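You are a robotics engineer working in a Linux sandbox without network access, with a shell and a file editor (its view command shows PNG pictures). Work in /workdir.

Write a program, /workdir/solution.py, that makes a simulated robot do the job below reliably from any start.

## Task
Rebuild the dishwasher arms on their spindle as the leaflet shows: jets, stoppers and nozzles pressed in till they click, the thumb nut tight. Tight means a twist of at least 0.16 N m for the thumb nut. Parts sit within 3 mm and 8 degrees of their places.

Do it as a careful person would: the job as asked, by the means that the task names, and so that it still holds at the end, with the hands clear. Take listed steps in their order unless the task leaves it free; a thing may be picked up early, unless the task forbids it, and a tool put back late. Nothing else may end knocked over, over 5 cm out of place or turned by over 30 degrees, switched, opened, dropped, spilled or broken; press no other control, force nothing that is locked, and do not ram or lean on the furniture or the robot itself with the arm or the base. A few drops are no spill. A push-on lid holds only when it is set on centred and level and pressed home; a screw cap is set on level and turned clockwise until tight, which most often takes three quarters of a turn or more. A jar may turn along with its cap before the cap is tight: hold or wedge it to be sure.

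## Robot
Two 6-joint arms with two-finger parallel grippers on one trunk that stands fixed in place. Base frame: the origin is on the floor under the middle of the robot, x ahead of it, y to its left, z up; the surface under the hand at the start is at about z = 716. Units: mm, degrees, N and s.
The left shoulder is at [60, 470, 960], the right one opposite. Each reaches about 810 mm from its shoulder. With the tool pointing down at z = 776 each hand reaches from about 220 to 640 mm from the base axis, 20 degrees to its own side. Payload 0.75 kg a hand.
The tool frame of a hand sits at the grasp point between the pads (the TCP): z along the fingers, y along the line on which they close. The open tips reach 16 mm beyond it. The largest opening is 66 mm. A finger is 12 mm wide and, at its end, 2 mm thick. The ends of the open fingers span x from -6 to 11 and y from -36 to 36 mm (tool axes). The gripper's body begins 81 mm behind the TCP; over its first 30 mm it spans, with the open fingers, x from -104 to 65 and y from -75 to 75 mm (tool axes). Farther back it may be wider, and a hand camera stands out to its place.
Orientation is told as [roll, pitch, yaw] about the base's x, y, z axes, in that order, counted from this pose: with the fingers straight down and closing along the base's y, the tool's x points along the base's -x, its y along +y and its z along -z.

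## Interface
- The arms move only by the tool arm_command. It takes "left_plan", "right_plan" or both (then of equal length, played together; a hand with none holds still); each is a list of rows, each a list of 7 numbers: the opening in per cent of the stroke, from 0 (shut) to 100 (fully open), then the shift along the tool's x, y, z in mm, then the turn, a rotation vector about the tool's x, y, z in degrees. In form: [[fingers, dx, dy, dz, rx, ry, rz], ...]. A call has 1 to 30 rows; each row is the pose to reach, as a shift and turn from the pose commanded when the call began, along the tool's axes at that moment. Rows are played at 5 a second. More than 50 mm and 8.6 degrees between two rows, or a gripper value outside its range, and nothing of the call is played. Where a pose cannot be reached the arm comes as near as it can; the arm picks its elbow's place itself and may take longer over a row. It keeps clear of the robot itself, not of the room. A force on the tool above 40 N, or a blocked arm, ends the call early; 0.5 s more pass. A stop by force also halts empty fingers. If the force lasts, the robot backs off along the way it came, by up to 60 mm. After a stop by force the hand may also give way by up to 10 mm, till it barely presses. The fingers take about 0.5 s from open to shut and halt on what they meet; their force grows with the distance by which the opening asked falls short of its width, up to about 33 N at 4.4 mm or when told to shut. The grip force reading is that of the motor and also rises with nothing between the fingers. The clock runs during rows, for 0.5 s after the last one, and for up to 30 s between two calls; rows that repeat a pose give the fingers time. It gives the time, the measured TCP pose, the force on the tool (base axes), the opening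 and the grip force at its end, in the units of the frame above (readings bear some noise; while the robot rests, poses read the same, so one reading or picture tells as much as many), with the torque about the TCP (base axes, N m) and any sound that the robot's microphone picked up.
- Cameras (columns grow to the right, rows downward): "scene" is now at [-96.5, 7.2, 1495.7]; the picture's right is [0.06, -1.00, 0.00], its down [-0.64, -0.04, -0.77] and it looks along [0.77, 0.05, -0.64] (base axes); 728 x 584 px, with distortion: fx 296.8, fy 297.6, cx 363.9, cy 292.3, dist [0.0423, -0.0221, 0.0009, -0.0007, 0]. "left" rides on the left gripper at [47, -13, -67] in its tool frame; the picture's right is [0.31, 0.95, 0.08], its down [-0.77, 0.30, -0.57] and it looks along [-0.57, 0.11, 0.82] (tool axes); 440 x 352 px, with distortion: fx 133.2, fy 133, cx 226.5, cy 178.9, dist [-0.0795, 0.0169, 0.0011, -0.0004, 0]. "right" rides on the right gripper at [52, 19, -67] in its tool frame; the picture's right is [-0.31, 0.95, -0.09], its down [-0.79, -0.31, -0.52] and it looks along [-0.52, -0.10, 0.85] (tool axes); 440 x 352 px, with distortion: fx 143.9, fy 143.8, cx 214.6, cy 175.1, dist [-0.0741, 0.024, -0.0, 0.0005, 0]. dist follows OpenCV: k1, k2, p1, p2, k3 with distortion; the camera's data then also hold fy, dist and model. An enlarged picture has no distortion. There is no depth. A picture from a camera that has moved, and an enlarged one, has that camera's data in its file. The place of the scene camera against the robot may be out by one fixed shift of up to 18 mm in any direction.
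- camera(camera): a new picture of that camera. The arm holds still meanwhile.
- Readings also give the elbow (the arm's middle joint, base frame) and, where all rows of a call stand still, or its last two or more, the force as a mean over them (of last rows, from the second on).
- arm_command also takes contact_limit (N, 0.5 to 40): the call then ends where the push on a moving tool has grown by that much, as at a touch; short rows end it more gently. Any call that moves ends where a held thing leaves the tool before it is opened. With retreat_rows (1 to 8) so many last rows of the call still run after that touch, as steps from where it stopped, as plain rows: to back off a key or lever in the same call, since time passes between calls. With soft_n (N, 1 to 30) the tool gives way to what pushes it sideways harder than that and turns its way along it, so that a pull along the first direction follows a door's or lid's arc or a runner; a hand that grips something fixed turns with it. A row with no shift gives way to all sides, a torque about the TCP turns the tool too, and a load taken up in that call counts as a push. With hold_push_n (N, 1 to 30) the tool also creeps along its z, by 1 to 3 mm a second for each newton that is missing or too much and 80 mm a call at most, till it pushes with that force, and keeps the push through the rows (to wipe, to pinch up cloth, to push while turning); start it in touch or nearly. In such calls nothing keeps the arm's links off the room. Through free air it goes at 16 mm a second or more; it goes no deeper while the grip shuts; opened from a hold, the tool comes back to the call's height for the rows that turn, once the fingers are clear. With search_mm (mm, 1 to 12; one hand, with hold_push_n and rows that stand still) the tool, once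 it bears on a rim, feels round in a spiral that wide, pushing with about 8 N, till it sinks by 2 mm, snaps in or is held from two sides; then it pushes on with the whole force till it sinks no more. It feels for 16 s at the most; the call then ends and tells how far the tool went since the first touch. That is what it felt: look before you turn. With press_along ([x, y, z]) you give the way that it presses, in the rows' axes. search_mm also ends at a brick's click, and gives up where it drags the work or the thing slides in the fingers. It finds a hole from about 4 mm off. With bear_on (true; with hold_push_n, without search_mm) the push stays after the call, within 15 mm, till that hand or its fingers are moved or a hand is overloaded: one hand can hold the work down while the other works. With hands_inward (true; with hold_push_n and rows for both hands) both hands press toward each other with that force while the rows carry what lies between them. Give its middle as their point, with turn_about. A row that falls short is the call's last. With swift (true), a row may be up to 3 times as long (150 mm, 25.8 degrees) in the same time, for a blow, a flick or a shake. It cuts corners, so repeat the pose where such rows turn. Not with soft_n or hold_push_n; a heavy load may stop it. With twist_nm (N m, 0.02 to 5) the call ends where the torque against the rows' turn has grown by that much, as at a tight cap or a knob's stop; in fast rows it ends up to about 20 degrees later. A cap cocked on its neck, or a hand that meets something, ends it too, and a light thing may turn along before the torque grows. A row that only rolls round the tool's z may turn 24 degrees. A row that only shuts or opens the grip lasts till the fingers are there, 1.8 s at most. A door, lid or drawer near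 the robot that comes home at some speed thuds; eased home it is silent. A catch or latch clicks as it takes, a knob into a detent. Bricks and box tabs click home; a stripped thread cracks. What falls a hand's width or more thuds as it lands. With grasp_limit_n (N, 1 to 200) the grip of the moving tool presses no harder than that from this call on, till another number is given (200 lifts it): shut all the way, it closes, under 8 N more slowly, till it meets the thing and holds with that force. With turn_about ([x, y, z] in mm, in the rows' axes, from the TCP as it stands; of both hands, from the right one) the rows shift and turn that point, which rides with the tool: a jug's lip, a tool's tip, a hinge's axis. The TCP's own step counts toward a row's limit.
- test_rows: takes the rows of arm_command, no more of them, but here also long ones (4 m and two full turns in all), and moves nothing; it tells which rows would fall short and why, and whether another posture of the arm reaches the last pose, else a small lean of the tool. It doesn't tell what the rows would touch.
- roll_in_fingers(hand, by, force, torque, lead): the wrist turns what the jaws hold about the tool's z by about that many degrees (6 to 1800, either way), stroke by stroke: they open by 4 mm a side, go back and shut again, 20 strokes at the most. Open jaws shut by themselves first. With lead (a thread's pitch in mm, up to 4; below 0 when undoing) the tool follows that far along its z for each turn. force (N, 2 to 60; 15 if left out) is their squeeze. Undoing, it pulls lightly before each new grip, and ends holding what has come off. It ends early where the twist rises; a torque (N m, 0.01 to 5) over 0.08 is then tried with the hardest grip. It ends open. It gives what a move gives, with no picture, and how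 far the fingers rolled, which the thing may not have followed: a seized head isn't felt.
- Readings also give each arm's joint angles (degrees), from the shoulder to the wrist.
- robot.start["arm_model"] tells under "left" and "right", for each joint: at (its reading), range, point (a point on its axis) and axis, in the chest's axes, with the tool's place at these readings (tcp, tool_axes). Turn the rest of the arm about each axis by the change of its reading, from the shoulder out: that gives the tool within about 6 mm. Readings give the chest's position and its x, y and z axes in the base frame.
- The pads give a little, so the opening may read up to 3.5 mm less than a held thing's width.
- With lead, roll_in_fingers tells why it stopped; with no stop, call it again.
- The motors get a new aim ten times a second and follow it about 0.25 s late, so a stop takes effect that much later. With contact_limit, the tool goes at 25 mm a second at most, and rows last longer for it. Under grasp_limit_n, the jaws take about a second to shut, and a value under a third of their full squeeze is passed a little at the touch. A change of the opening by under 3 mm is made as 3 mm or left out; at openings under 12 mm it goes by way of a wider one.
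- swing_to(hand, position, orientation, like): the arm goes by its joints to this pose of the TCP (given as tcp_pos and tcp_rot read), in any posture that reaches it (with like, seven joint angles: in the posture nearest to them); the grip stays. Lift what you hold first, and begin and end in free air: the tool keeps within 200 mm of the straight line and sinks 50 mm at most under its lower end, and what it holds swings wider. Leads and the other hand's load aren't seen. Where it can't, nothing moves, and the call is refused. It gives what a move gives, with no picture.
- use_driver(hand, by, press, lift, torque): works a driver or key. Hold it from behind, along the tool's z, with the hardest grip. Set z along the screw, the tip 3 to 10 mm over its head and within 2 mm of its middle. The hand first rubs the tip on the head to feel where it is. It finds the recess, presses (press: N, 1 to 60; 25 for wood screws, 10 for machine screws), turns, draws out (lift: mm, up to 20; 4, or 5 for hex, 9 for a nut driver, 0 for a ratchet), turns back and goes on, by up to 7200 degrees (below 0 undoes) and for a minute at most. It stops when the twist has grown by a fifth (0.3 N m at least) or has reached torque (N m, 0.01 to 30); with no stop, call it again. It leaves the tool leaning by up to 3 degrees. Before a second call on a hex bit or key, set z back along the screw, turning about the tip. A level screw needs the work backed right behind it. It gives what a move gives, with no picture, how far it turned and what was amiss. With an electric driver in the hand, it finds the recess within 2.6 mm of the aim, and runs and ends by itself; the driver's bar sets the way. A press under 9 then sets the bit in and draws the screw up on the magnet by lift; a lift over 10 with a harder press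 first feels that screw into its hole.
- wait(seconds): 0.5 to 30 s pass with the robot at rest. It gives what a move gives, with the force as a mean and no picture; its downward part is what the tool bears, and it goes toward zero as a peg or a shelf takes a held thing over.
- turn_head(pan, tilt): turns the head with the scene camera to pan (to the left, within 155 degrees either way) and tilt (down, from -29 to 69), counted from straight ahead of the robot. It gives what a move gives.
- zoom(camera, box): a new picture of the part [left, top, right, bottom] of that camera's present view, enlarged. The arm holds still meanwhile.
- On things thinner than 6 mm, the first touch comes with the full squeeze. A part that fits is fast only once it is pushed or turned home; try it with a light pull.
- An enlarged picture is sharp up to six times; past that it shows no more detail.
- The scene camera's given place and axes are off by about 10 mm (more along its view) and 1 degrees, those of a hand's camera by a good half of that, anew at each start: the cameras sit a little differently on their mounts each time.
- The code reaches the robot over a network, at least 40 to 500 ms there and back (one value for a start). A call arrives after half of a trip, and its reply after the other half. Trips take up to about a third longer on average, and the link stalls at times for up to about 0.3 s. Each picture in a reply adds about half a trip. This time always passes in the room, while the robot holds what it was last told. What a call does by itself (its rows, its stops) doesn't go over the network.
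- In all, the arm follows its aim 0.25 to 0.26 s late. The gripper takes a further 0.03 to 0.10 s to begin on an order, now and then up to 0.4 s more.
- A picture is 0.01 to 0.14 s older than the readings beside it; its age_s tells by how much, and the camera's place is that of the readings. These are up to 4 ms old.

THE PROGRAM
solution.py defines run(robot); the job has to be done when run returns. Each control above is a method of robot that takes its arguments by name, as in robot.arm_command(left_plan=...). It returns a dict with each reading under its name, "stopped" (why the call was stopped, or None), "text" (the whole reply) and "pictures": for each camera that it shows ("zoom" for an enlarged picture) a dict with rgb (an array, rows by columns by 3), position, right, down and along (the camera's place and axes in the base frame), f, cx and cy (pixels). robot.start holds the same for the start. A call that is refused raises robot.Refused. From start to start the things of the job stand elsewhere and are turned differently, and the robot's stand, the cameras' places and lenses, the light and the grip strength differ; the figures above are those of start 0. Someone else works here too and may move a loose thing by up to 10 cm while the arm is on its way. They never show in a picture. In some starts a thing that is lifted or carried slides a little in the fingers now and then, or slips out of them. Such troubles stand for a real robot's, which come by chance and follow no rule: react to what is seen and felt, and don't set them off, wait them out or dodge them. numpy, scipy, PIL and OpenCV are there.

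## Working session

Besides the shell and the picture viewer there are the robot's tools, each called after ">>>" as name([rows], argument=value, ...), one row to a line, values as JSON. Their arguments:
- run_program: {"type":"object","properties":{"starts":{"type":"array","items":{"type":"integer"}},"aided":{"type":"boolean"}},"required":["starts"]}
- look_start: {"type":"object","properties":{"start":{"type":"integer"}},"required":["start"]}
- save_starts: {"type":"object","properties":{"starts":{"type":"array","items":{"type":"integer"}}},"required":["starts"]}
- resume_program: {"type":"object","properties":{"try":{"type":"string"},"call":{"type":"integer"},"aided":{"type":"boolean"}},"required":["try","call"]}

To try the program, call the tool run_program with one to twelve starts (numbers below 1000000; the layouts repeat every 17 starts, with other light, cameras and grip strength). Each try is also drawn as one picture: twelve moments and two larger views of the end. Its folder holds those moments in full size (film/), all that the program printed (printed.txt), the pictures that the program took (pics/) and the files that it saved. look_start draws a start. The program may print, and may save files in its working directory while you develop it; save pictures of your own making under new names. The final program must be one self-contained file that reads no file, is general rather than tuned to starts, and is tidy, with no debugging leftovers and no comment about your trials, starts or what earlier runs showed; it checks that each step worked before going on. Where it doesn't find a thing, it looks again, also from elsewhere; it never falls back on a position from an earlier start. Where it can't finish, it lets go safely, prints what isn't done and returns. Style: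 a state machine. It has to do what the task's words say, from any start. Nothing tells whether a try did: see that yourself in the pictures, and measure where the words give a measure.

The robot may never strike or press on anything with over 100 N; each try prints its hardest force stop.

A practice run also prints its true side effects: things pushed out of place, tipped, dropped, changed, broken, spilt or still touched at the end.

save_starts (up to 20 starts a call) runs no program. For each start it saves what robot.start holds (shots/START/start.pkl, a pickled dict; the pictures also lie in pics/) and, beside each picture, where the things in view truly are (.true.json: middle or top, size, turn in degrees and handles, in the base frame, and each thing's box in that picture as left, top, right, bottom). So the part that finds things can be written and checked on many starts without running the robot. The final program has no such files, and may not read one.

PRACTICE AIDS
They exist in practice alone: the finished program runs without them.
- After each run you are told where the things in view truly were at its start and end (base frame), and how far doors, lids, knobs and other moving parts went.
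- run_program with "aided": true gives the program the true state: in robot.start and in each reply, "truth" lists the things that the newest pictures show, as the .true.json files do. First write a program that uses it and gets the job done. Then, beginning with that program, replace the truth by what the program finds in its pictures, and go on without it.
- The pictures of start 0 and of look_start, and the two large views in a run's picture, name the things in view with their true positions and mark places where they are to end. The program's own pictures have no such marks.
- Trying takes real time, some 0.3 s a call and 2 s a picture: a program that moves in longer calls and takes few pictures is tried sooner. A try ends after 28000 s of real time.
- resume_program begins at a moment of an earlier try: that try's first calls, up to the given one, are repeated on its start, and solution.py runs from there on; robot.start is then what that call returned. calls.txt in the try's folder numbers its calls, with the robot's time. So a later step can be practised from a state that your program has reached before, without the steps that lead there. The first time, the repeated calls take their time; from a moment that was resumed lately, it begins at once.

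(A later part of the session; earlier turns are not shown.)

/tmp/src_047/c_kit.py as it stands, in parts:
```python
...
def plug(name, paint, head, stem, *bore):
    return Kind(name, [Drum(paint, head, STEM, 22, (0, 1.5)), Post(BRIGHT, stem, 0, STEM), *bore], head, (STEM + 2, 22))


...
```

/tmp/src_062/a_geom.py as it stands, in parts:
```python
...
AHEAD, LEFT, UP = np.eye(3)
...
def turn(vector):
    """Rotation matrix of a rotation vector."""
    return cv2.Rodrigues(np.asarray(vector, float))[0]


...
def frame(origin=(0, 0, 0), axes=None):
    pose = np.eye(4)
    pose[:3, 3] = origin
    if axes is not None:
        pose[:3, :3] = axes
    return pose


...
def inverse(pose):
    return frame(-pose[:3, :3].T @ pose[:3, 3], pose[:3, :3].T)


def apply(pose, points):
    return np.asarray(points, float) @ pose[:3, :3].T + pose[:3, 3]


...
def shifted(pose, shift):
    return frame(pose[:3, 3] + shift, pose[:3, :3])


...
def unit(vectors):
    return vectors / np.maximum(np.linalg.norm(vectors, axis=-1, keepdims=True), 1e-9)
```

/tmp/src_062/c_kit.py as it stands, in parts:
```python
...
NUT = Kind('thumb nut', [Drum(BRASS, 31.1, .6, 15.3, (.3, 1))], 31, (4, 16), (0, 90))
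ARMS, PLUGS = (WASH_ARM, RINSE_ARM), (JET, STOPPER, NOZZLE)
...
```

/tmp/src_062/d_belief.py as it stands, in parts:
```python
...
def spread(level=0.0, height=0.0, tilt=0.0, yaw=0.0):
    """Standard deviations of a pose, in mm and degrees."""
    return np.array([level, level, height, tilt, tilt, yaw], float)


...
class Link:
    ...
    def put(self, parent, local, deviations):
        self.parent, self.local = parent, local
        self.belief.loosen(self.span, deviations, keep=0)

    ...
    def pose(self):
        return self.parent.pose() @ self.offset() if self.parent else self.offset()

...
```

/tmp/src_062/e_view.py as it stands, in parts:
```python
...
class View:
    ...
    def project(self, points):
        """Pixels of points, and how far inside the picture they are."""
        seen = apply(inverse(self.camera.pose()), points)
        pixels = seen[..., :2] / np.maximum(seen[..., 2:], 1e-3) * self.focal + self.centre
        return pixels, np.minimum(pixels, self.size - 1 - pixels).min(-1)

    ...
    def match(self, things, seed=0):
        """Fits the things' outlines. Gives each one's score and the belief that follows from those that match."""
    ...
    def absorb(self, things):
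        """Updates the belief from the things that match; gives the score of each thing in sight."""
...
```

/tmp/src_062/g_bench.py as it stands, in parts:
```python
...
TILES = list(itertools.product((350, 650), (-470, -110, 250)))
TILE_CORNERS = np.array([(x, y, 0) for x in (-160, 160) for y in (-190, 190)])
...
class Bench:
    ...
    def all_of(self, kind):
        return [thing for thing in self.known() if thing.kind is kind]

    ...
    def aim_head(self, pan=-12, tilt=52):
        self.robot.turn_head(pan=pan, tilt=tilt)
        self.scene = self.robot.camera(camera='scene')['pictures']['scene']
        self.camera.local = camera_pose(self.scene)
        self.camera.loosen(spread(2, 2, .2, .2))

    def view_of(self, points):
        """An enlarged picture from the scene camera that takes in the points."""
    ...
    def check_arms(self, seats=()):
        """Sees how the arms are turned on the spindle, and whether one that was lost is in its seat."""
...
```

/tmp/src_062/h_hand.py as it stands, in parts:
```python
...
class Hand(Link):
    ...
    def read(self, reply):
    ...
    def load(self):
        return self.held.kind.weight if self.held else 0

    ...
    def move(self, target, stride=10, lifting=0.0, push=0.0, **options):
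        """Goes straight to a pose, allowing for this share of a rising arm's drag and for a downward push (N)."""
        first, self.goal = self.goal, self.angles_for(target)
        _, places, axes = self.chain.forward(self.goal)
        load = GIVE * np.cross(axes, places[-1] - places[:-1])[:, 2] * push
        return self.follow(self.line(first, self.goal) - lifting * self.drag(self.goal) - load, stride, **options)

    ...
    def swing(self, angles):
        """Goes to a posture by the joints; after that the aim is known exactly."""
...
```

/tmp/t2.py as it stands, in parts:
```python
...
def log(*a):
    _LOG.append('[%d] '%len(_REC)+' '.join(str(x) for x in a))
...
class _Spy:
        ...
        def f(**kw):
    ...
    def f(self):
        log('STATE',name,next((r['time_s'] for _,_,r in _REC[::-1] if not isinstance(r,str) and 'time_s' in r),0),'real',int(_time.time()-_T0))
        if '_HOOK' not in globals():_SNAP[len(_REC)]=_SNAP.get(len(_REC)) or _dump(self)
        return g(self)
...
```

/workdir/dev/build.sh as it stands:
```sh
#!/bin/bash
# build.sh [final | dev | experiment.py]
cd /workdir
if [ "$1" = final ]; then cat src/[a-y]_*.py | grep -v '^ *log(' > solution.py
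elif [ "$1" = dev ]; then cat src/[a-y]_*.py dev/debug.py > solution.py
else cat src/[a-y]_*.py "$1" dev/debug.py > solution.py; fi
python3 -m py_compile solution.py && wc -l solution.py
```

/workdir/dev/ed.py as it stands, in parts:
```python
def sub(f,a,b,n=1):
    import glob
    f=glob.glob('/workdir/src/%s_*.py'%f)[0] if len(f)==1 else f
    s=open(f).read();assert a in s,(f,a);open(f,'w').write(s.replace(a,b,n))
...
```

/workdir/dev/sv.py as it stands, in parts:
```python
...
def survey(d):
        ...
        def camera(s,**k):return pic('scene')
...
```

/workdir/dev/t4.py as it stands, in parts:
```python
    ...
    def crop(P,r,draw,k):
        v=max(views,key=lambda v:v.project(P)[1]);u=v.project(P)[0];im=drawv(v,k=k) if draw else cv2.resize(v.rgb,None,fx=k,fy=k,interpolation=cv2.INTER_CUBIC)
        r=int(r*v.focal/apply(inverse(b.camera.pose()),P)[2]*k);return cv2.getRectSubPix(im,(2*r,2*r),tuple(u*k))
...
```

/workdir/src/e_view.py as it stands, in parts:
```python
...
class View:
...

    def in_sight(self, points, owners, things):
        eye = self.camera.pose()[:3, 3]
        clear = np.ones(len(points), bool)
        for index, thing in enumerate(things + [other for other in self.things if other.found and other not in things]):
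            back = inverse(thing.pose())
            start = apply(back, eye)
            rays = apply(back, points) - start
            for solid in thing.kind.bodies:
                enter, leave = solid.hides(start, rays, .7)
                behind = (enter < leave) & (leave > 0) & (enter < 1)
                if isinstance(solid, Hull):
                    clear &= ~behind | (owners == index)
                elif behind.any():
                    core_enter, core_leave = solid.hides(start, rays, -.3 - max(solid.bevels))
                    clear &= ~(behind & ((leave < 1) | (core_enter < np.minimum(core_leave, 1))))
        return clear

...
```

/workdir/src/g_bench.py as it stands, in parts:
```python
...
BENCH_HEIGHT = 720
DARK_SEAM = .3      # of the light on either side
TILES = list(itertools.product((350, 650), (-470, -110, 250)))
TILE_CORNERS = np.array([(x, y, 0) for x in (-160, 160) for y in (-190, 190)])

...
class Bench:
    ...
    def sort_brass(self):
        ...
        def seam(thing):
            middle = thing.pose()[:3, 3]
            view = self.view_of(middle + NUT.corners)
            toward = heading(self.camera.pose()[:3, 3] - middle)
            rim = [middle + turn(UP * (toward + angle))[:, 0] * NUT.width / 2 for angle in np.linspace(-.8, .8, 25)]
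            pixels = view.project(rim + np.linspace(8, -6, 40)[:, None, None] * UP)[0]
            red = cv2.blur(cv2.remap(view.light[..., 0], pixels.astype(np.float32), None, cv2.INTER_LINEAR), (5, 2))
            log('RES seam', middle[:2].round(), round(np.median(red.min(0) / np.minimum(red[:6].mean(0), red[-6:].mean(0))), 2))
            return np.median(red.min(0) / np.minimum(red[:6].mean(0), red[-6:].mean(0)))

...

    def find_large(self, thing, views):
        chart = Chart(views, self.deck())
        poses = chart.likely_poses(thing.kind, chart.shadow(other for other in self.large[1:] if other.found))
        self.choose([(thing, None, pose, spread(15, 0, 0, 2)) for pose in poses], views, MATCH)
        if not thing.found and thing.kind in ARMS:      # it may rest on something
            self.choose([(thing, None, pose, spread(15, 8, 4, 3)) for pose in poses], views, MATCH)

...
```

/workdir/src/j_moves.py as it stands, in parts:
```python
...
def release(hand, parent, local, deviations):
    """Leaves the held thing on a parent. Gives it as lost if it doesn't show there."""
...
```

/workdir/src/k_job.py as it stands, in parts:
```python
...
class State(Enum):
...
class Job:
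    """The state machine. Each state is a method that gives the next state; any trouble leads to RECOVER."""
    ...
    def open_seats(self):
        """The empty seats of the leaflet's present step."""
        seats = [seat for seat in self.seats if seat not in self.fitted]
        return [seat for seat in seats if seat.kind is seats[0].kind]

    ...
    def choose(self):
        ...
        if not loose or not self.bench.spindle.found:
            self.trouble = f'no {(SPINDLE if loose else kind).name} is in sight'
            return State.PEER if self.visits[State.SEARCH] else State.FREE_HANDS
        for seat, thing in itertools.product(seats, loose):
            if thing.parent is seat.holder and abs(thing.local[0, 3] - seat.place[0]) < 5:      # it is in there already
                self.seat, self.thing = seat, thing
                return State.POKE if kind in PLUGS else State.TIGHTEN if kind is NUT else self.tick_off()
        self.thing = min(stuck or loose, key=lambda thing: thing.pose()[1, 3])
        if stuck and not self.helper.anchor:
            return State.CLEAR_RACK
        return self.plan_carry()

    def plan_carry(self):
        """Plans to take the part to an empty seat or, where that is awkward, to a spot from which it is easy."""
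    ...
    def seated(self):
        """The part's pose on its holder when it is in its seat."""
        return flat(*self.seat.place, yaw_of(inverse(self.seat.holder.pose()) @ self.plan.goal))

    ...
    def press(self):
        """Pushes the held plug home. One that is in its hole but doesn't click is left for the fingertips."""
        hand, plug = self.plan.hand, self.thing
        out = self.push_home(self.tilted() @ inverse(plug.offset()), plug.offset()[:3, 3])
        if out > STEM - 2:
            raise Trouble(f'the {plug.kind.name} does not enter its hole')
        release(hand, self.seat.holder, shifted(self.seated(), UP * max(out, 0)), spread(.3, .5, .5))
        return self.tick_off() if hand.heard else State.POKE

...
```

```bash
cd /workdir && sed -n '1,200p' src/i_plan.py
```

```text
# ---------------------------------------------------------------- choosing grips and places

SPARE_OPENING = 11
BEARINGS = np.arange(-180, 180, 10) * DEG
NEAREST, RIGHTMOST = 290, -550                          # nothing is set down nearer to the robot or to the wall
SIDINGS = np.array([(520, -520, 0), (340, 340, 0)])     # out of the way of the work
WALL_HEIGHT = 220                                       # as far as it matters

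Plan = namedtuple('Plan', 'cost hand hold goal', defaults=(np.inf, None, None, None))


def skin(sections, spacing, layers):
    """Points all over a shape that is given by its sections."""
    points = []
    for first, last in zip(sections, sections[1:]):
        for z, *spans in np.linspace(np.hstack(first), np.hstack(last), int((first[0] - last[0]) / layers) + 2):
            xs, ys = (np.linspace(low, high, int((high - low) / spacing) + 2) for low, high in (spans[:2], spans[2:]))
            points += itertools.product(xs, ys, [z])
    return np.array(points)


FINGER_SKIN = np.vstack([skin(BLADE, 10, 3), skin(KNUCKLE, 12, 12), skin(CARRIAGE, 12, 14)])
BODY_SKIN = np.vstack([skin(part, 11, 16) for part in (RAIL, HAND_CAMERA, BRACKET)])


def gripper_skin(opening):
    finger = FINGER_SKIN + LEFT * opening / 2
    return np.vstack([finger, finger * (1, -1, 1), BODY_SKIN])


def thing_skin(kind):
    return np.vstack([*np.linspace(kind.corners * (0, 1, 1), kind.corners, 12), kind.corners * (1, .3, 1)])


class Relief:
    """The height of all that stands on the bench, but for one thing."""
    MARGINS = {2: np.inf, 6: 3, 14: .7}     # what it costs to come nearer than so many mm

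    def __init__(self, bench, skip=None):
        self.heights = np.maximum(bench.clutter, patch(bench.deck()) * bench.deck()[:, 2].max())
        self.heights[0] = WALL_HEIGHT
        for thing in bench.known():
            for solid in thing.kind.bodies * (not thing.rides_on(skip)):
                corners = apply(thing.pose(), solid.corners)
                self.heights = np.maximum(self.heights, patch(corners) * corners[:, 2].max())
        for hand in bench.hands:
            if hand.anchor:
                points, tops = apply(hand.pose(), gripper_skin(hand.width)), np.zeros(CHART.shape[:2])
                np.maximum.at(tops, cells(points), points[:, 2])
                self.heights = np.maximum(self.heights, widened(tops, 8))
        self.wider = {margin: widened(self.heights, margin) for margin in self.MARGINS}

    def sunk(self, points, margin):
        """How far each point lies under the highest thing within the margin."""
        return self.wider[margin][cells(points)] - points[:, 2]

    def crowding(self, pose, points):
        placed, headroom = apply(pose, points), np.clip(-points[:, 2] / 50, 0, 1)
        for margin, cost in self.MARGINS.items():
            if (self.sunk(placed, margin) + margin * headroom > 0).any():
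                return cost
        return 0

    def free_spot(self, *near):
        """A clear place for a small thing, as close as can be to all of these points."""
        spots = CHART[(CHART[..., 0] >= NEAREST) & (CHART[..., 1] >= RIGHTMOST) & (widened(self.heights, 44) == 0)]
        if not len(spots):
            raise Trouble('there is no free spot on the bench')
        return spots[np.max([np.linalg.norm(spots - point, axis=1) for point in near], 0).argmin()]


def pinch_height(floor, lean):
    """How high leaning fingers pinch when their tips are just clear of a floor."""
    return floor + 1.3 + 5 * (abs(np.sin(lean)) + np.cos(lean))


def grips(kind, pose):
    """Tool poses that pinch a thing, in lists of those that hold it in the same way, each with its weakness."""
    ends = apply(pose, np.outer(kind.grip, UP))
    middle, floor = ends.mean(0), ends[:, 2].min() - kind.width / 2 * length(pose[:2, 2])
    for lean in sorted(np.arange(-50, 51, 5) * DEG, key=abs):
        point = np.r_[middle[:2], max(pinch_height(floor, lean), middle[2] - 2)]
        if kind in ARMS:
            fingers, bar = gripper_skin(kind.width - 2), kind.solids[0]
            for bearing, rise in itertools.product(np.arange(-180, 180, 6) * DEG, (0, 3, 6, 10)):
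                grip = pinching(point + UP * rise, yaw_of(pose) + bearing, lean)
                depth, overview = ends[1, 2] - point[2] - rise, apply(grip, EYE)[2] - ends[1, 2]
                on_bar = (np.abs(apply(inverse(pose) @ grip, fingers)) < bar.high + 1.5).all(1).any()
                if depth > 1.5 and overview > 28 and not on_bar:
                    yield rise ** 2 / 8 + (max(70 - overview, 0) / 15) ** 2, [grip]
        elif abs(pose[2, 2]) > .9:
            yield 0, [pinching(point, bearing, lean) for bearing in BEARINGS]
        else:
            for bearing, rise in itertools.product(heading(pose[:3, 2]) + np.array([0, np.pi]), (0, 2)):
                yield 2 * rise, [pinching(point + UP * rise, bearing, lean)]
                yield 2 * rise + 3, [pinching(np.r_[kind.spot(pose)[:2], point[2] + rise], bearing + np.pi / 2, lean)]


def axial_grip(kind, pose, bearing):
    """The tool's pose when it holds an upright thing on its own axis, to turn it."""
    return pinching(pose[:3, 3] + UP * pinch_height(kind.grip[0], 0), bearing) @ frame(AHEAD * PINCH)


def axial_grips(kind, pose):
    """Grips along a thing's axis, with the thing nearer to the middle of the pads, lest it be pushed out of them."""
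    return [(0, [axial_grip(kind, pose, bearing) @ frame(-2 * AHEAD) for bearing in BEARINGS])]


def varied(choices, failures):
    """Another pick of the grips after each failure, so that it isn't repeated."""
    dice = np.random.default_rng(failures)
    return [(weakness + dice.uniform(0, min(failures, 3)), failures and alike[failures % 3::3] or alike)
            for weakness, alike in choices]


def above(hand, pose, height, aside=0.0):
    """A pose from which the hand can sink to this one without any joint turning back against its friction."""
    wrist = hand.chain.to_wrist(inverse(hand.parent.pose()) @ pose)
    arc = -(wrist[2] + height / 2) / length(wrist[:2]) * height
    outward = np.clip(aside, arc, arc + height / 2 * np.tan(hand.angles_for(pose)[2] / 2))
    return shifted(pose, turn(UP * heading(wrist)) @ (outward, .8 * aside * hand.side, height))


def slanting(hand, pose, height):
    return above(hand, pose, height, .1 * height ** 1.26)


def strain(hand, pose, points, relief, weight=0.0, bends=(15, 118)):
    """How awkward it is for a hand to work at a pose; infinite where it can't."""
    spare = hand.spare_reach(shifted(pose, UP * 45))
    if spare < 21:
        return np.inf
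    there = hand.angles_for(pose)
    raised = hand.chain.angles(shifted(hand.chain.pose(there), UP * 45))
    for _, shoulder, elbow, roll, bend, spin in there / DEG, raised / DEG:
        if shoulder > -12 or elbow > 150 or abs(roll) > 80 or not bends[0] < bend < bends[1] or abs(spin) > 160:
            return np.inf
    stretch = (max(70 - spare, 0) / 20) ** 2 * (1 + weight)
    crowding = relief.crowding(pose, points)
    for height in (25, 45) * (crowding < np.inf):
        crowding = max(crowding, min(relief.crowding(slanting(hand, pose, height), points), 7))
    return crowding + (lean_of(pose) / (20 * DEG)) ** 2 + (spin / 60) ** 2 + (roll / 40) ** 2 + stretch


def best_plan(hands, kind, start, choices, goals, relief):
    """The least awkward way for one of the hands to carry a thing to one of the goal poses in one of the grips."""
    best = Plan()
    for (weakness, alike), hand in itertools.product(choices, hands):
        if (lean_of(alike[0]) / (20 * DEG)) ** 2 < best.cost:
            points = gripper_skin(kind.across(inverse(start) @ alike[0]) + SPARE_OPENING)
            costs = [weakness + strain(hand, grip, points, relief, kind.weight) for grip in alike]
            cost, hold = min(costs), inverse(start) @ alike[np.argmin(costs)]
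            for goal in goals * int(cost < best.cost):
                total = cost + strain(hand, goal @ hold, points, relief, kind.weight)
                if total < best.cost:
                    best = Plan(total, hand, hold, goal)
    return best


def easiest(hands, goals, holds, opening, relief):
    """The least awkward way for one of the hands to have one of the holds on one of the goal poses."""
    points = gripper_skin(opening)
    plan = min((Plan(strain(hand, goal @ hold, points, relief), hand, hold, goal)
                for hand, goal, hold in itertools.product(hands, goals, holds)), key=lambda plan: plan.cost)
    if plan.cost == np.inf:
        raise Trouble('a place is out of reach')
    return plan


def spun(kind, pose):
    """The poses that look the same as this one."""
    return [frame(pose[:3, 3], turn(UP * angle) @ pose[:3, :3]) for angle in ((0, np.pi) if kind in ARMS else BEARINGS)]


def righting(hands, kind, start, spot, relief):
    """A plan that turns a fallen part a quarter toward upright or, failing that, takes it to where there is room."""
    points, plans = gripper_skin(kind.width + SPARE_OPENING), []
    for (weakness, alike), hand in itertools.product(grips(kind, start), hands):
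        grip = min(alike, key=lambda grip: strain(hand, grip, points, relief))
        on_its_side = [turn(grip[:3, 1] * side * 90 * DEG) @ start[:3, :3] for side in (-1, 1)]
        turned = [(axes, lift, lift) for axes in (on_its_side if start[2, 2] < -.7 else [np.eye(3)]) for lift in (0, 6)]
        for axes, lift, fault in [*turned, (start[:3, :3], 0, 100)]:
            goals = spun(kind, kind.resting(spot + UP * lift, axes))
            plans.append(best_plan([hand], kind, start, [(weakness + fault, [grip])], goals, relief))
    return min(plans, key=lambda plan: plan.cost)


def steps_along(*corners):
    """Poses in small steps along a way."""
    poses = [corners[0]]
    for first, last in zip(corners, corners[1:]):
        step = gap(last, first)
        count = int(length(step[:3]) / 35 + length(step[3:]) / (25 * DEG)) + 1
        poses += [nudged(first, step * share) for share in np.linspace(0, 1, count + 1)[1:]]
    return poses


def ways(start, goal, relief):
    """A rack's ways from one pose to another, straight or by the bench's near edge: the shortest and widest first."""
    options, step, points = [steps_along(start, goal)], gap(goal, start), thing_skin(RACK) + UP
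```

```bash
cd /workdir && cat > dev/pk.py <<'E'
import glob,re,json
from PIL import Image
def path(run,n):
    d=glob.glob('/workdir/runs/'+run)[0]
    C=[l.split() for l in open(d+'/calls.txt') if l[0].isdigit()]
    Z=[int(c[0]) for c in C if c[3] in('zoom','camera')]
    fs=sorted(glob.glob(d+'/pics/*.png'),key=lambda f:int(re.match(r'\d+',f.split('/')[-1])[0]))[3:]
    return fs[max(i for i,z in enumerate(Z) if z<=n)]
def pic(run,n): return Image.open(path(run,n)).convert('RGB')
E
cd dev && PYTHONPATH=. python3 - <<'E'
from pk import *
r='062_start2052'
C=[(1800,(228,52)),(1934,(188,92)),(2038,(248,244)),(2194,(220,200)),(1697,(218,195)),(2581,(100,228))]
M=Image.new('RGB',(1200,800))
for i,(n,(x,y)) in enumerate(C):
    M.paste(pic(r,n).crop((x-60,y-60,x+60,y+60)).resize((400,400),Image.BICUBIC),(i%3*400,i//3*400))
M.save('../pics/m.png')
E
sed -n '1697,1725p' ../runs/062_start2052/calls.txt | tr '\n' ';'; sed -n '2520,2600p' ../runs/062_start2052/calls.txt | awk '{printf "%s%s ", $1, substr($4,1,1)}'
```

```text
1697 2201.4 s zoom;1698 2203.7 s arm_command;1699 2207.4 s arm_command;1700 2208.8 s wait;1701 2210.2 s wait;1702 2211.3 s arm_command;1703 2212.7 s arm_command;1704 2217.6 s arm_command;1705 2219.3 s arm_command;1706 2220.4 s swing_to;1707 2220.7 s zoom;1708 2221.2 s zoom;1709 2221.8 s zoom;1710 2222.3 s zoom;1711 2222.9 s zoom;1712 2223.5 s zoom;1713 2225.0 s zoom;1714 2227.0 s zoom;1715 2232.4 s arm_command;1716 2233.6 s swing_to;1717 2234.8 s arm_command;1718 2235.1 s zoom;1719 2237.3 s arm_command;1720 2238.7 s wait;1721 2240.0 s wait;1722 2244.9 s arm_command;1723 2246.0 s swing_to;1724 2246.4 s zoom;1725 2246.9 s zoom;2520a 2521a 2522a 2523z 2524w 2525w 2526a 2527z 2528a 2529a 2530a 2531a 2532s 2533a 2534z 2535a 2536z 2537a 2538z 2539a 2540z 2541a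 2542z 2543a 2544z 2545a 2546z 2547a 2548z 2549a 2550z 2551a 2552a 2553a 2554a 2555a 2556a 2557a 2558a 2559a 2560a 2561a 2562a 2563a 2564a 2565a 2566a 2567a 2568z 2569a 2570a 2571a 2572z 2573a 2574a 2575a 2576a 2577s 2578a 2579z 2580a 2581z 2582w 2583w 2584a 2585a 2586s 
```

View /workdir/pics/m.png

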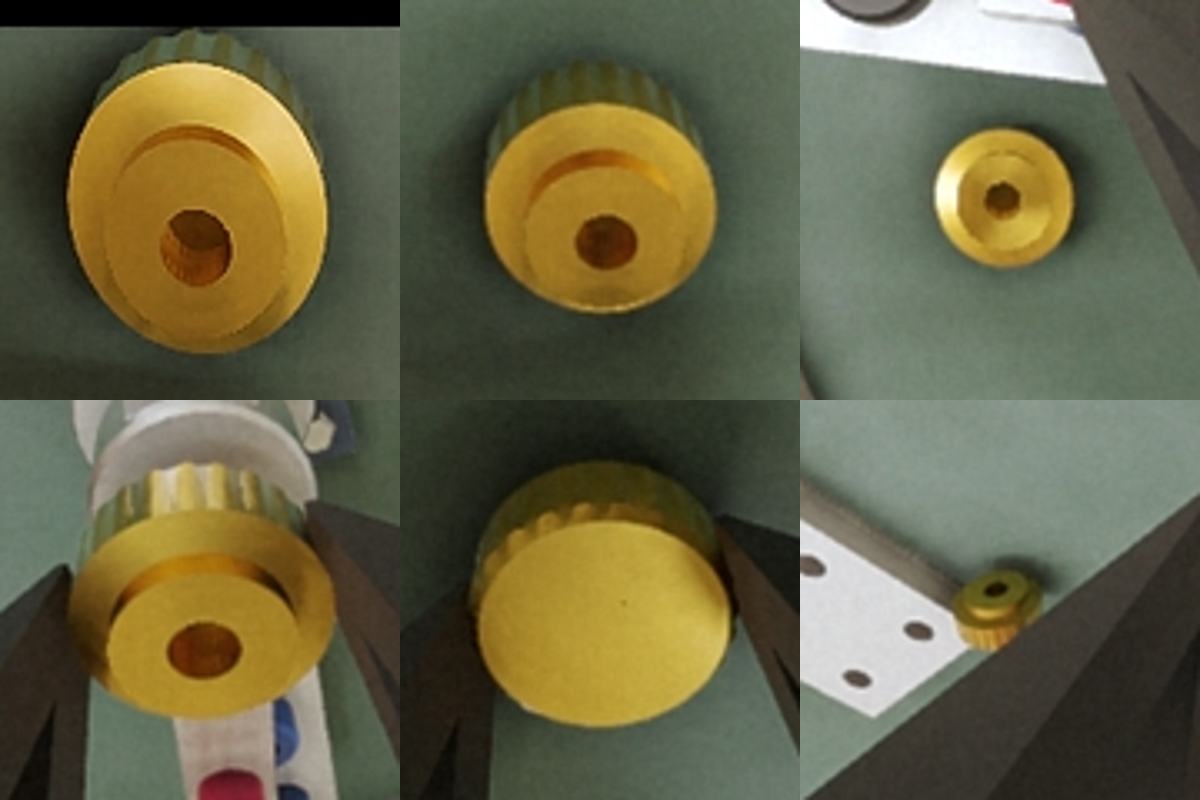

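```bash
cd /workdir/dev && cat debug.py; echo ------; cat x90.py x91.py; echo ------; cat snap.py; cat resume.sh; cat ov; ls ../runs/*/snap.pkl | wc -l; ls ../runs/*/rec.pkl | tail -5; df -h /workdir | tail -1
```

```text
# ================= development only
import pickle as _pk, traceback as _tb, time as _time, io as _io, base64 as _b64, zlib as _zl
np.set_printoptions(suppress=True,linewidth=200,precision=2)
_T0=_time.time();_LOG=[];_REC=[];_SNAP={};_SPY=[None]
def log(*a):
    _LOG.append('[%d] '%len(_REC)+' '.join(str(x) for x in a))
def _state(hand):
    r=_REC[-1][2];p=apply(hand.reading,UP*20)
    T=sorted([t for t in r.get('truth',[]) if t['size'][2]==22 and length((t['centre']-p)[:2])<125],key=lambda t:length((t['centre']-p)[:2]))
    if len(T)<2:return ''
    S=np.array([t['centre']+[t['tilt'],t['yaw']] for t in T],float)
    return np.r_[S[:,2]-S[:,2].min(),S[0,3],S[0,4],heading(S[1:,:2].mean(0)-S[0,:2])/DEG].astype(int)
def _strip(r):
    r=dict(r);r['pictures']={k:{a:b for a,b in v.items() if a!='rgb'} for k,v in (r.get('pictures') or {}).items()};return r
class _Spy:
    def __init__(s,robot): s._r=robot;s.start=robot.start;s.Refused=robot.Refused;_SPY[0]=s
    def __getattr__(s,n):
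        def f(**kw):
            try:r=getattr(s._r,n)(**kw)
            except s.Refused as e:
                _REC.append((n,kw,str(e)));log('REFUSED',n,e);raise
            _REC.append((n,kw,_strip(r)))
            if n not in('zoom','camera','test_rows'):
                h=kw.get('hand') or ('left' if 'left_plan' in kw else 'right');rows=kw.get(h+'_plan')
                extra={k:v for k,v in r.items() if not any(w in k for w in('truth','allow','mean','tcp_','wrist_f','ft_t','gripper_','joint ang','elbow','chest','head pan','text','pictures','stopped','time_s','stops so'))}
                log(n[:4],h[0],len(rows) if rows else '',np.round(rows[-1][:4]).astype(int) if rows else '',{k:np.round(np.array(v,float),2).tolist() for k,v in kw.items() if 'plan' not in k and k not in('hand','like')} or '','->',r.get(h+'_tcp_pos'),'F',np.round(r.get(h+'_wrist_force')).astype(int),'w',r.get(h+'_gripper_width'),r.get('stopped') or '',extra or '')
            return r
        return f
_absorb=View.absorb
def _abs(self,things,*a,**k):
    before=self.camera.pose();sc=_absorb(self,things,*a,**k)
    if sc:log('   see',' '.join('%s:%d'%(t.kind.name.split()[0][:4],100*v) for t,v in sc.items()),'cam',(gap(self.camera.pose(),before)/MM_AND_DEGREES).round(1))
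    if '_HOOK' in globals():_HOOK(self,sc)
    return sc
View.absorb=_abs
def _dump(job):
    names={id(v):k for k,v in globals().items() if isinstance(v,Kind) or (isinstance(v,type) and k in('Job','Bench','Hand','Link','Thing','Belief','Chain','Seat','Plan','State','Worker','Lost'))}
    names.update({id(v):'FINGERS[%d]'%k for k,v in FINGERS.items()});names[id(_SPY[0])]='_SPY[0]'
    class P(_pk.Pickler):
        def persistent_id(s,o):
            if isinstance(o,np.ndarray) and o.dtype==np.uint8 and o.ndim==3:return 'np.zeros(%r,np.uint8)'%(o.shape,)
            return names.get(id(o))
    f=_io.BytesIO();P(f).dump(job);return _zl.compress(f.getvalue())
def _load(data):
    class U(_pk.Unpickler):
        def persistent_load(s,k):return eval(k,globals())
    return U(_io.BytesIO(_zl.decompress(data))).load()
def _wrap(name):
    g=getattr(Job,name)
    def f(self):
        log('STATE',name,next((r['time_s'] for _,_,r in _REC[::-1] if not isinstance(r,str) and 'time_s' in r),0),'real',int(_time.time()-_T0))
        if '_HOOK' not in globals():_SNAP[len(_REC)]=_SNAP.get(len(_REC)) or _dump(self)
        return g(self)
    setattr(Job,name,f)
for _s in State:
    if hasattr(Job,_s.name.lower()):_wrap(_s.name.lower())
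def _trouble(self,*a):
    Exception.__init__(self,*a);log('TROUBLE',*a)
Trouble.__init__=_trouble
_run=run
def run(robot):
    try:
        spy=_Spy(robot)
        if '_RESUME' in globals():
            r=robot.start;ks=[np.array(k) for k in(r.get('right_tcp_pos'),(r.get('pictures') or {}).get('zoom',{}).get('position')) if k is not None]
            job=_load(_b64.b64decode(_RESUME[min(_RESUME,key=lambda k:min(length(q-k) for q in ks))]));globals().get('_experiment',Job.run)(job)
        else:_run(spy)
    except Exception:
        log(_tb.format_exc());print(_tb.format_exc()[-260:])
    if '_HOOK' not in globals():
        open('log.txt','w').write('\n'.join(_LOG)+'\n');_pk.dump((robot.start,_REC),open('rec.pkl','wb'));_pk.dump(_SNAP,open('snap.pkl','wb'))
------

_init = Job.__init__
def _short(self, robot):
    _init(self, robot)
    self.seats = [s for s in self.seats if s.kind in (WASHER, WASH_ARM, BUSH, RINSE_ARM)]
Job.__init__ = _short
Job.skewed = lambda self, limit: {}

_plan = Job.plan_carry
def _forced(self):
    state = _plan(self)
    spots = {arm: apply(inverse(arm.pose()), self.thing.pose()[:3, 3])[:2] for arm in self.fitted_arms()}
    near = min([length(np.maximum(np.abs(spot) - arm.kind.solids[0].high[:2], 0)) for arm, spot in spots.items()], default=999)
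    log('RES near', self.thing.kind.name, round(near), round(self.plan.cost, 1))
    if near < 45 and not self.visits[State.UNCOVER] and not self.helper.anchor:
        return State.UNCOVER
    return state
Job.plan_carry = _forced
------
import os;os.environ['OPENBLAS_NUM_THREADS']='1'
import pickle,glob,sys
import numpy as np
def load(run,n,sol=None):
    d='/workdir/runs/'+run;G={'_HOOK':lambda *a:0}
    src=open(sol).read() if sol else ''.join(open(f).read() for f in sorted(glob.glob('/workdir/src/[a-y]_*.py')))+open('/workdir/dev/debug.py').read()
    exec(compile(src,'solution.py','exec'),G);st,rec=pickle.load(open(d+'/rec.pkl','rb'))
    G['_Spy'](type('R',(),dict(start=st,Refused=KeyError)));S=pickle.load(open(d+'/snap.pkl','rb'))
    return G,G['_load'](S[max(k for k in S if k<=n)]),rec
#!/bin/bash
# resume.sh (dev|experiment.py) RUN:N ...: dev build that goes on from any of these snapshots
cd /workdir; dev/build.sh $1; shift
python3 - "$@" >> solution.py <<'P'
import pickle,base64,sys
out={}
for a in sys.argv[1:]:
    d,n=a.split(':');n=int(n);st,rec=pickle.load(open('runs/%s/rec.pkl'%d,'rb'));r=rec[n-1][2]
    key=tuple(r['right_tcp_pos']) if 'right_tcp_pos' in r else tuple(map(float,r['pictures']['zoom']['position']))
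    out[key]=base64.b64encode(pickle.load(open('runs/%s/snap.pkl'%d,'rb'))[n])
print('_RESUME=%r'%out)
P
ls -la solution.py
#!/bin/bash
# ov RUN...: one-paragraph overview
for d in "$@"; do echo -n "$d: "; grep "${P:-TROUBLE\|Error\|pressed\|drawn\|twirl\|skew\|rack back\|REFUSED}" /workdir/runs/$d/log.txt | sed 's/  */ /g;s/\. / /g;s/\[ /[/g;s/\.0 / /g;s/RES //;s/\(\.[0-9][0-9]\)[0-9]*/\1/g;s/(the readings are.*//;s/; the commanded.*//;s/, / /g;s/pressed \([0-9]*\) \[[^]]*\]/P\1/;s/ snap//;s/TROUBLE the/T/;s/ is not where it should be/ lost/;s/arm stopped in row.*hand): the//;s/ on the tool passed its limit at 40 N//;s/^\[\([0-9]*\)\]/\1/' | cut -c1-${W:-70} | tr '\n' '|' | cut -c1-${L:-1100}; echo; done
146
../runs/058_start125/rec.pkl
../runs/060_start105/rec.pkl
../runs/060_start140015/rec.pkl
../runs/060_start512217/rec.pkl
../runs/060_start7/rec.pkl
/dev/vda        252G   23G   60G  28% /
```

```bash
cd /workdir && cat src/a_geom.py | sed -n '1,97p'; cat dev/ed.py
```

```text
"""Rebuilds a dishwasher's spray arms on their spindle.

The leaflet's order is: thrust washer, wash arm, six jets, two stoppers, spacer bush, rinse arm, four nozzles, thumb
nut. Jets, stoppers and nozzles are called plugs here.

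Every picture is compared with the outlines of simple models of the parts and the fingers. The fit updates one joint
belief about where the parts are and how far the arms and cameras are from their readings, and the hands steer by it.
The state machine, Job, is at the end of the file.
"""

import itertools
from collections import Counter, namedtuple
from contextlib import suppress
from enum import Enum, auto

import cv2
import numpy as np
from scipy import ndimage
from scipy.spatial import ConvexHull
from scipy.spatial.transform import Rotation

# ---------------------------------------------------------------- geometry

DEG = np.pi / 180
AHEAD, LEFT, UP = np.eye(3)
FINGERS_DOWN = np.diag([-1.0, 1.0, -1.0])


def turn(vector):
    """Rotation matrix of a rotation vector."""
    return cv2.Rodrigues(np.asarray(vector, float))[0]


def turn_vector(matrix):
    return Rotation.from_matrix(matrix).as_rotvec()


def frame(origin=(0, 0, 0), axes=None):
    pose = np.eye(4)
    pose[:3, 3] = origin
    if axes is not None:
        pose[:3, :3] = axes
    return pose


def flat(x, y, z=0.0, yaw=0.0):
    """Pose of an upright thing."""
    return frame((x, y, z), turn(UP * yaw))


def inverse(pose):
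    return frame(-pose[:3, :3].T @ pose[:3, 3], pose[:3, :3].T)


def apply(pose, points):
    return np.asarray(points, float) @ pose[:3, :3].T + pose[:3, 3]


def nudged(pose, step):
    """The pose shifted by step[:3] and turned by step[3:] about its own origin."""
    return frame(pose[:3, 3] + step[:3], turn(step[3:]) @ pose[:3, :3])


def shifted(pose, shift):
    return frame(pose[:3, 3] + shift, pose[:3, :3])


def gap(pose, other):
    """The step that nudges other onto pose."""
    return np.r_[pose[:3, 3] - other[:3, 3], turn_vector(pose[:3, :3] @ other[:3, :3].T)]


def heading(vector):
    return np.arctan2(vector[1], vector[0])


def yaw_of(pose):
    return heading(pose[:3, 0])


def lean_of(pose):
    """How far the fingers of a tool point from straight down."""
    return np.arccos(np.clip(-pose[2, 2], -1, 1))


def wrapped(angle, period=2 * np.pi):
    return (angle + period / 2) % period - period / 2


def length(vector):
    return float(np.linalg.norm(vector))


def unit(vectors):
    return vectors / np.maximum(np.linalg.norm(vectors, axis=-1, keepdims=True), 1e-9)


def sub(f,a,b,n=1):
    import glob
    f=glob.glob('/workdir/src/%s_*.py'%f)[0] if len(f)==1 else f
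    s=open(f).read();assert a in s,(f,a);open(f,'w').write(s.replace(a,b,n))
def cut(f,a,b,new):
    import glob
    f=glob.glob('/workdir/src/%s_*.py'%f)[0] if len(f)==1 else f
    s=open(f).read();i=s.index(a);j=s.index(b,i) if b else len(s);open(f,'w').write(s[:i]+new+s[j:])
```

```bash
cd /workdir && python3 - <<'E'
import json,glob
seen=0
for f in sorted(glob.glob('shots/*/pics/*scene*.true.json'))[:40]:
    J=json.load(open(f)); J=J if isinstance(J,list) else J.get('things',J)
    T={t['name']:t for t in J}
    if 'thumb nut' in T:
        t=T['thumb nut']; print(f.split('/')[1],{k:v for k,v in t.items() if k not in('name','box')},T.get('thrust washer',{}).get('centre'))
        seen+=1
        if seen>4:break
E
cd dev; PYTHONPATH=. python3 - <<'E'
from pk import *
r='062_start2052'
M=Image.new('RGB',(1456,584))
for i,n in enumerate((1708,1714)):
    M.paste(pic(r,n),(i*728,0))
M.save('../pics/m.png')
E
```

```text
(no output)
```

View /workdir/pics/m.png

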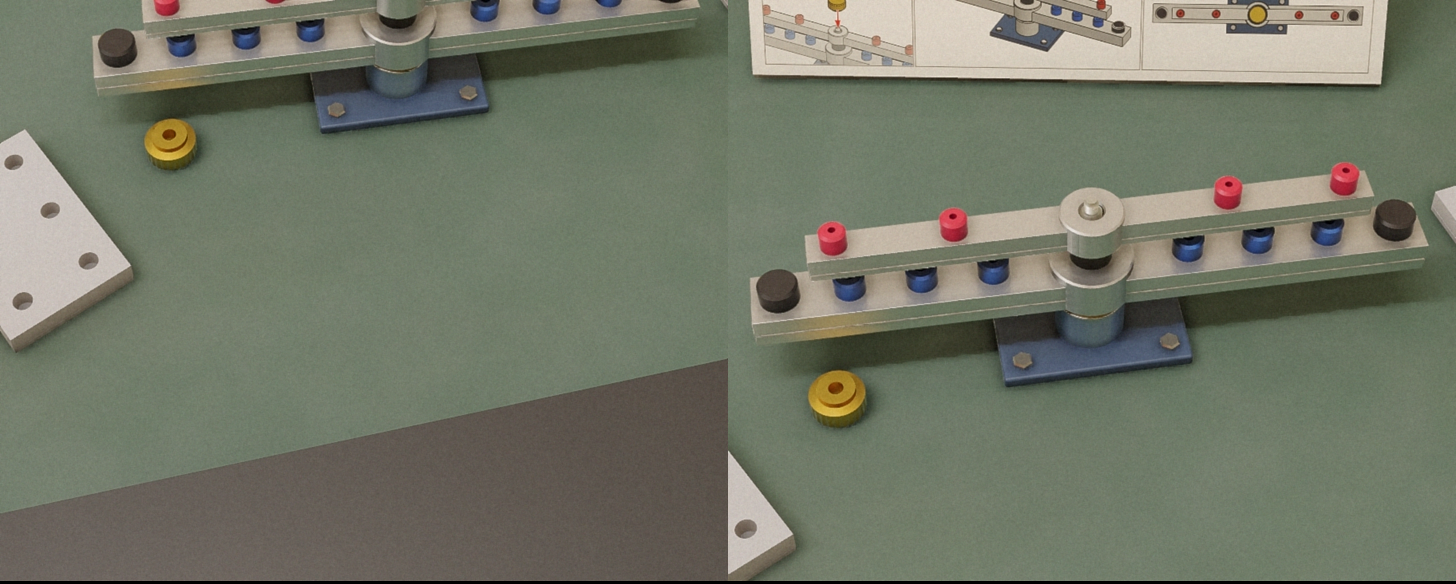

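```bash
cd /workdir && cat dev/sv.py; ls shots | head -30; python3 - <<'E'
import json,glob
f=sorted(glob.glob('/workdir/shots/*/**/*.true.json',recursive=True))
print(f[:3])
n=0
for g in f:
    s=open(g).read()
    if 'thumb' in s:
        J=json.loads(s); J=J if isinstance(J,list) else next(v for v in J.values() if isinstance(v,list))
        print([t for t in J if t['name'] in('thumb nut','thrust washer')]); n+=1
        if n>1: break
E
```

```text
# sv.py RUNDIR...: replays the first survey from a run's pictures with the present source
import os;os.environ['OPENBLAS_NUM_THREADS']='1'
import sys,glob,json,re
import numpy as np
from PIL import Image
from multiprocessing import Pool
SRC=os.environ.get('SRC','/workdir/src')
src=''.join(open(f).read() for f in sorted(glob.glob(SRC+'/[a-y]_*.py')))
def survey(d):
    L=[];G={'log':lambda *a:L.append(' '.join(map(str,a)))};exec(compile(src,'solution.py','exec'),G)
    fs=iter(sorted(glob.glob(d+'/pics/*.png'),key=lambda f:int(re.match(r'\d+',f.split('/')[-1])[0]))[3:])
    def pic(name):
        f=next(fs);p=json.load(open(f[:-3]+'json'));p['rgb']=np.array(Image.open(f).convert('RGB'));p.setdefault('f',p.get('fx'));return {'pictures':{name:p}}
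    class R:
        def turn_head(s,**k):pass
        def camera(s,**k):return pic('scene')
        def zoom(s,**k):return pic('zoom')
    b=G['Bench'](R());b.aim_head();V=[];vo=b.view_of
    b.view_of=lambda p:(V.append(vo(p)),V[-1])[1]
    b.survey();return G,b,V,L
def one(d):
    try:G,b,V,L=survey(d)
    except Exception as e:return d.split('/')[-1]+' ERR '+repr(e)
    ch=G['Chart'](V[:6],b.deck());C=G['CHART']
    edge=[int(C[G['cells'](np.array([200.,y]))[0]][ch.seen[G['cells'](np.array([200.,y]))[0]]][:,0].min()) for y in(-300,0,200)]
    near=min(t.pose()[0,3] for t in b.small if t.found)
    return '%s missing %s doubts %s edge %s nearest %d'%(d.split('/')[-1],[t.kind.name for t in b.things if not t.found],[(t.kind.name,t.pose()[:2,3].round().tolist()) for t in b.known() if t.doubts],edge,near)
if __name__=='__main__':
    with Pool(os.cpu_count()) as p:
        for r in p.imap(one,sys.argv[1:]):print(r)
0
1
10
11
12
13
14
15
16
2
3
4
5
6
7
8
9
['/workdir/shots/0/pics/000_left.true.json', '/workdir/shots/0/pics/000_right.true.json', '/workdir/shots/0/pics/000_scene.true.json']
```

>>> save_starts(starts=[2052])

```text
shots/2052: start.pkl, pics/000_scene.true.json, pics/000_right.true.json, pics/000_left.true.json
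```

```bash
cd /workdir && cmp solution.py /tmp/solution_062.py && echo "solution = 062 build"; diff -rq src /tmp/src_062; python3 - <<'E'
import pickle
st=pickle.load(open('/workdir/shots/2052/start.pkl','rb'))
print(list(st.keys()))
_,rec=pickle.load(open('/workdir/runs/060_start105/rec.pkl','rb'))
for n,k,r in rec:
    if not isinstance(r,str):
        T=[t for t in r.get('truth',[]) if t['name']=='thumb nut']
        if T: print(T);break
E
grep -l "thumb nut" shots/*/pics/*.true.json | head -3
```

```text
solution = 062 build
['stopped', 'text', 'time_s', 'left_tcp_pos', 'left_tcp_rot', 'left_wrist_force', 'left_ft_torque', 'left_gripper_width', 'left_gripper_force', 'left_joint angles', 'left_elbow', 'right_tcp_pos', 'right_tcp_rot', 'right_wrist_force', 'right_ft_torque', 'right_gripper_width', 'right_gripper_force', 'right_joint angles', 'right_elbow', 'chest position', 'chest axes', 'head pan, tilt', 'pictures', 'arm_model']
```

```bash
cd /workdir/dev && PYTHONPATH=. python3 - <<'E'
from ed import *
sub('g','''DARK_SEAM = .3      # of the light on either side
''','''DARK_SEAM = .3      # of the light on either side
DARK_BORE = .6      # of the light around it
''')
sub('g','''    def find_large(self, thing, views):
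''','''    def check_nut(self, nut):
        """Sees which way round the loose nut lies: of its two ends, only the foot has a dark bore."""
        view = self.view_of(apply(nut.pose(), NUT.corners))
        view.absorb([nut])
        facing = unit(apply(inverse(nut.pose()), self.camera.pose()[:3, 3]))[2]
        end = apply(nut.pose(), [(x, y, NUT.height * (facing > 0)) for x in range(-8, 9) for y in range(-8, 9)])
        red = cv2.blur(view.redness(end.reshape(17, 17, 3)), (4, 4))
        bored = red[3:-3, 3:-3].min() < DARK_BORE * np.median(red)
        log('RES bore', round(facing, 2), round(red[3:-3, 3:-3].min() / np.median(red), 2), view.in_sight(end, 0, [nut]).mean().round(2))
        if abs(facing) > .35 and view.in_sight(end, 0, [nut]).all() and bored == (facing > 0):
            nut.put(None, nut.pose() @ frame(UP * NUT.height, turn(LEFT * np.pi)), spread(3, .7, 1.5, 6))

    def find_large(self, thing, views):
''')
sub('g','''            pixels = view.project(rim + np.linspace(8, -6, 40)[:, None, None] * UP)[0]
            red = cv2.blur(cv2.remap(view.light[..., 0], pixels.astype(np.float32), None, cv2.INTER_LINEAR), (5, 2))
''','''            red = cv2.blur(view.redness(rim + np.linspace(8, -6, 40)[:, None, None] * UP), (5, 2))
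''')
sub('e','''    def in_sight(self, points, owners, things):
''','''    def redness(self, points):
        """The red light that comes from a grid of points."""
        return cv2.remap(self.light[..., 0], self.project(points)[0].astype(np.float32), None, cv2.INTER_LINEAR)

    def in_sight(self, points, owners, things):
''')
E
cat > nb.py <<'E'
from sv import *
def one(d):
    try:G,b,V,L=survey(d)
    except Exception as e:return None
    out=[]
    for nut in b.all_of(G['NUT']):
        v=max(V[6:],key=lambda v:v.project(nut.pose()[:3,3])[1],default=None)
        if v is None: continue
        b.view_of=lambda p:v
        b.check_nut(nut);out.append(L[-1][9:])
    return d.split('/')[-1],out
if __name__=='__main__':
    with Pool(os.cpu_count()) as p:
        R=[r for r in p.imap(one,sys.argv[1:]) if r and r[1]]
    R.sort(key=lambda r:float(r[1][0].split()[1]))
    print(len(R));print(R[:8]);print(R[-2:])
E
PYTHONPATH=. timeout 550 python3 nb.py ../runs/056_* ../runs/059_* ../runs/061_* ../runs/062_*
```

```text
0
[]
[]
```

```bash
cd /workdir/dev && nproc; PYTHONPATH=. python3 - <<'E'
from sv import *
G,b,V,L=survey('../runs/062_start2053')
print(L,len(V),b.all_of(G['NUT']))
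E
```

```text
2Traceback (most recent call last):
  File "<stdin>", line 2, in <module>
  File "/workdir/dev/sv.py", line 10, in survey
    L=[];G={'log':lambda *a:L.append(' '.join(map(str,a)))};exec(compile(src,'solution.py','exec'),G)
                                                            ~~~~^^^^^^^^^^^^^^^^^^^^^^^^^^^^^^^^^^^^^
  File "solution.py", line 16, in <module>
ModuleNotFoundError: No module named 'cv2'
```

```bash
cd /workdir/dev && PYTHONPATH=.:$PYTHONPATH timeout 570 python3 nb.py ../runs/056_* ../runs/059_* ../runs/061_* ../runs/062_*
```

```text
46
[('061_start2047', ['0.72 0.97 1.0']), ('056_start101', ['0.69 0.98 1.0']), ('056_start105', ['0.7 0.98 1.0']), ('059_start512217', ['0.73 0.98 1.0']), ('059_start640007', ['0.71 0.98 1.0']), ('061_start2044', ['0.68 0.98 1.0']), ('062_start2054', ['0.67 0.98 1.0']), ('062_start2056', ['0.69 0.98 1.0'])]
[('061_start2042', ['0.7 1.0 1.0']), ('062_start141421', ['0.71 1.0 1.0'])]solution.py:916: RuntimeWarning: invalid value encountered in divide
  cap = max(seams, key=seams.get)
solution.py:917: RuntimeWarning: invalid value encountered in divide
  self.cap = widened(patch(apply(cap.pose(), NUT.corners)), 20) > 0
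solution.py:916: RuntimeWarning: invalid value encountered in divide
  cap = max(seams, key=seams.get)
solution.py:917: RuntimeWarning: invalid value encountered in divide
  self.cap = widened(patch(apply(cap.pose(), NUT.corners)), 20) > 0
```

```bash
cd /workdir/dev && PYTHONPATH=.:$PYTHONPATH python3 - <<'E'
from ed import *
sub('g','DARK_BORE = .6      #','DARK_BORE = .75     #')
sub('k','''        if stuck and not self.helper.anchor:
            return State.CLEAR_RACK
''','''        if stuck and not self.helper.anchor:
            return State.CLEAR_RACK
        if kind is NUT:
            self.bench.check_nut(self.thing)
''')
sub('k','''        release(hand, self.seat.holder, shifted(self.seated(), UP * max(out, 0)), spread(.3, .5, .5))
''','''        place = shifted(self.seated(), UP * max(out, 0))
        dip = (self.seat.holder.pose() @ place - plug.pose())[2, 3]
        hand.move(shifted(hand.pose(), UP * max(dip, 0)), lifting=1)     # a tipped arm would spring up at the fingertips
        log('RES dip', round(dip, 1), round((self.seat.holder.pose() @ place - plug.pose())[2, 3], 1), hand.force.round())
        release(hand, self.seat.holder, place, spread(.3, .5, .5))
''')
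import pickle,base64,zlib
import numpy as np
st=pickle.load(open('../shots/2052/start.pkl','rb'))
for p in st['pictures'].values(): p['rgb']=np.zeros_like(p['rgb'])
open('x92.py','w').write('''
_ST=%r
def run(robot):
    import pickle,base64,zlib
    now=robot.start
    robot.start=pickle.loads(zlib.decompress(base64.b64decode(_ST)))
    job=Job(robot);b=job.bench
    for h in job.hands:
        h.read(now);h.aim,h.goal=h.reading,h.angles
        h.swing(h.home)
    b.aim_head()
    views=[b.view_of(TILE_CORNERS+(x,y,0)) for x,y in TILES]
    for t in b.large[:3]: b.find_large(t,views)
    b.check_arms(job.seats)
    for s in job.seats[:-1]:
        t=next(t for t in b.things if t.kind is s.kind and t not in job.fitted.values())
        if s.kind not in ARMS: t.put(s.holder,frame(s.place),spread(.3,.3,.3));t.found=True
        job.fitted[s]=t
    log('RES found',[t.kind.name for t in b.things if not t.found])
    b.survey(job.open_seats())
    job.state=State.CALIBRATE
    job.run()
'''%base64.b64encode(zlib.compress(pickle.dumps(st))))
E
cd .. && dev/build.sh dev/x92.py
```

```text
2478 solution.py
```

>>> resume_program(try="062_start2052", call=1706)

```text
start 2052: the program ran to its end; ended at 3218 s after 413 calls; force stops 12, the hardest at 64 N; side effects: none; picture: runs/066_start2052/film.png
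truly, at the start (base frame, mm): thrust washer middle [593.0, 94.0, 724.0], turned -107.0 degrees; wash arm middle [536.0, -151.0, 734.0], turned -106.0 degrees; spacer bush middle [594.0, -451.0, 729.0], turned -134.0 degrees; rinse arm middle [594.0, -215.0, 731.0], turned -89.0 degrees; wash jet middle [355.0, 96.0, 738.0], turned 51.0 degrees; wash jet middle [373.0, 56.0, 738.0], turned -40.0 degrees; wash jet middle [396.0, 115.0, 738.0], turned 17.0 degrees; wash jet middle [436.0, 134.0, 738.0], turned 59.0 degrees; wash jet middle [466.0, -459.0, 738.0], turned 25.0 degrees; wash jet middle [416.0, -421.0, 738.0], turned 79.0 degrees; clean-out stopper middle [505.0, -409.0, 738.0], turned -8.0 degrees; clean-out stopper middle [511.0, -453.0, 738.0], turned -44.0 degrees; rinse nozzle middle [422.0, -465.0, 738.0], turned -53.0 degrees; rinse nozzle middle [455.0, 94.0, 738.0], turned 171.0 degrees; rinse nozzle middle [461.0, -415.0, 738.0], turned -53.0 degrees; rinse nozzle middle [414.0, 75.0, 738.0], turned 68.0 degrees
truly, at the end (base frame, mm): thrust washer middle [466.0, -153.0, 759.0], turned 149.0 degrees; wash arm middle [466.0, -153.0, 775.0], turned -134.0 degrees; rinse arm middle [467.0, -153.0, 814.0], turned -141.0 degrees; wash jet middle [504.0, -113.0, 783.0], turned 0.0 degrees; wash jet middle [428.0, -193.0, 783.0], turned -81.0 degrees; wash jet middle [532.0, -84.0, 783.0], turned -53.0 degrees; wash jet middle [560.0, -55.0, 783.0], turned -26.0 degrees; wash jet middle [401.0, -222.0, 783.0], turned 70.0 degrees; wash jet middle [373.0, -251.0, 783.0], turned 132.0 degrees; clean-out stopper middle [346.0, -279.0, 783.0], turned 56.0 degrees; clean-out stopper middle [587.0, -27.0, 783.0], turned 56.0 degrees; rinse nozzle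 middle [408.0, -200.0, 821.0], turned -57.0 degrees; rinse nozzle middle [576.0, -66.0, 821.0], turned 135.0 degrees; rinse nozzle middle [358.0, -240.0, 822.0], turned -52.0 degrees; rinse nozzle middle [525.0, -106.0, 821.0], turned 13.0 degrees; thumb nut middle [445.0, -1.0, 730.0], turned -15.0 degrees
Not done: 1 x thumb nut not fitted, the wash arm is not in line, the rinse arm is not in line. Last trouble: a place is out of reach.
```

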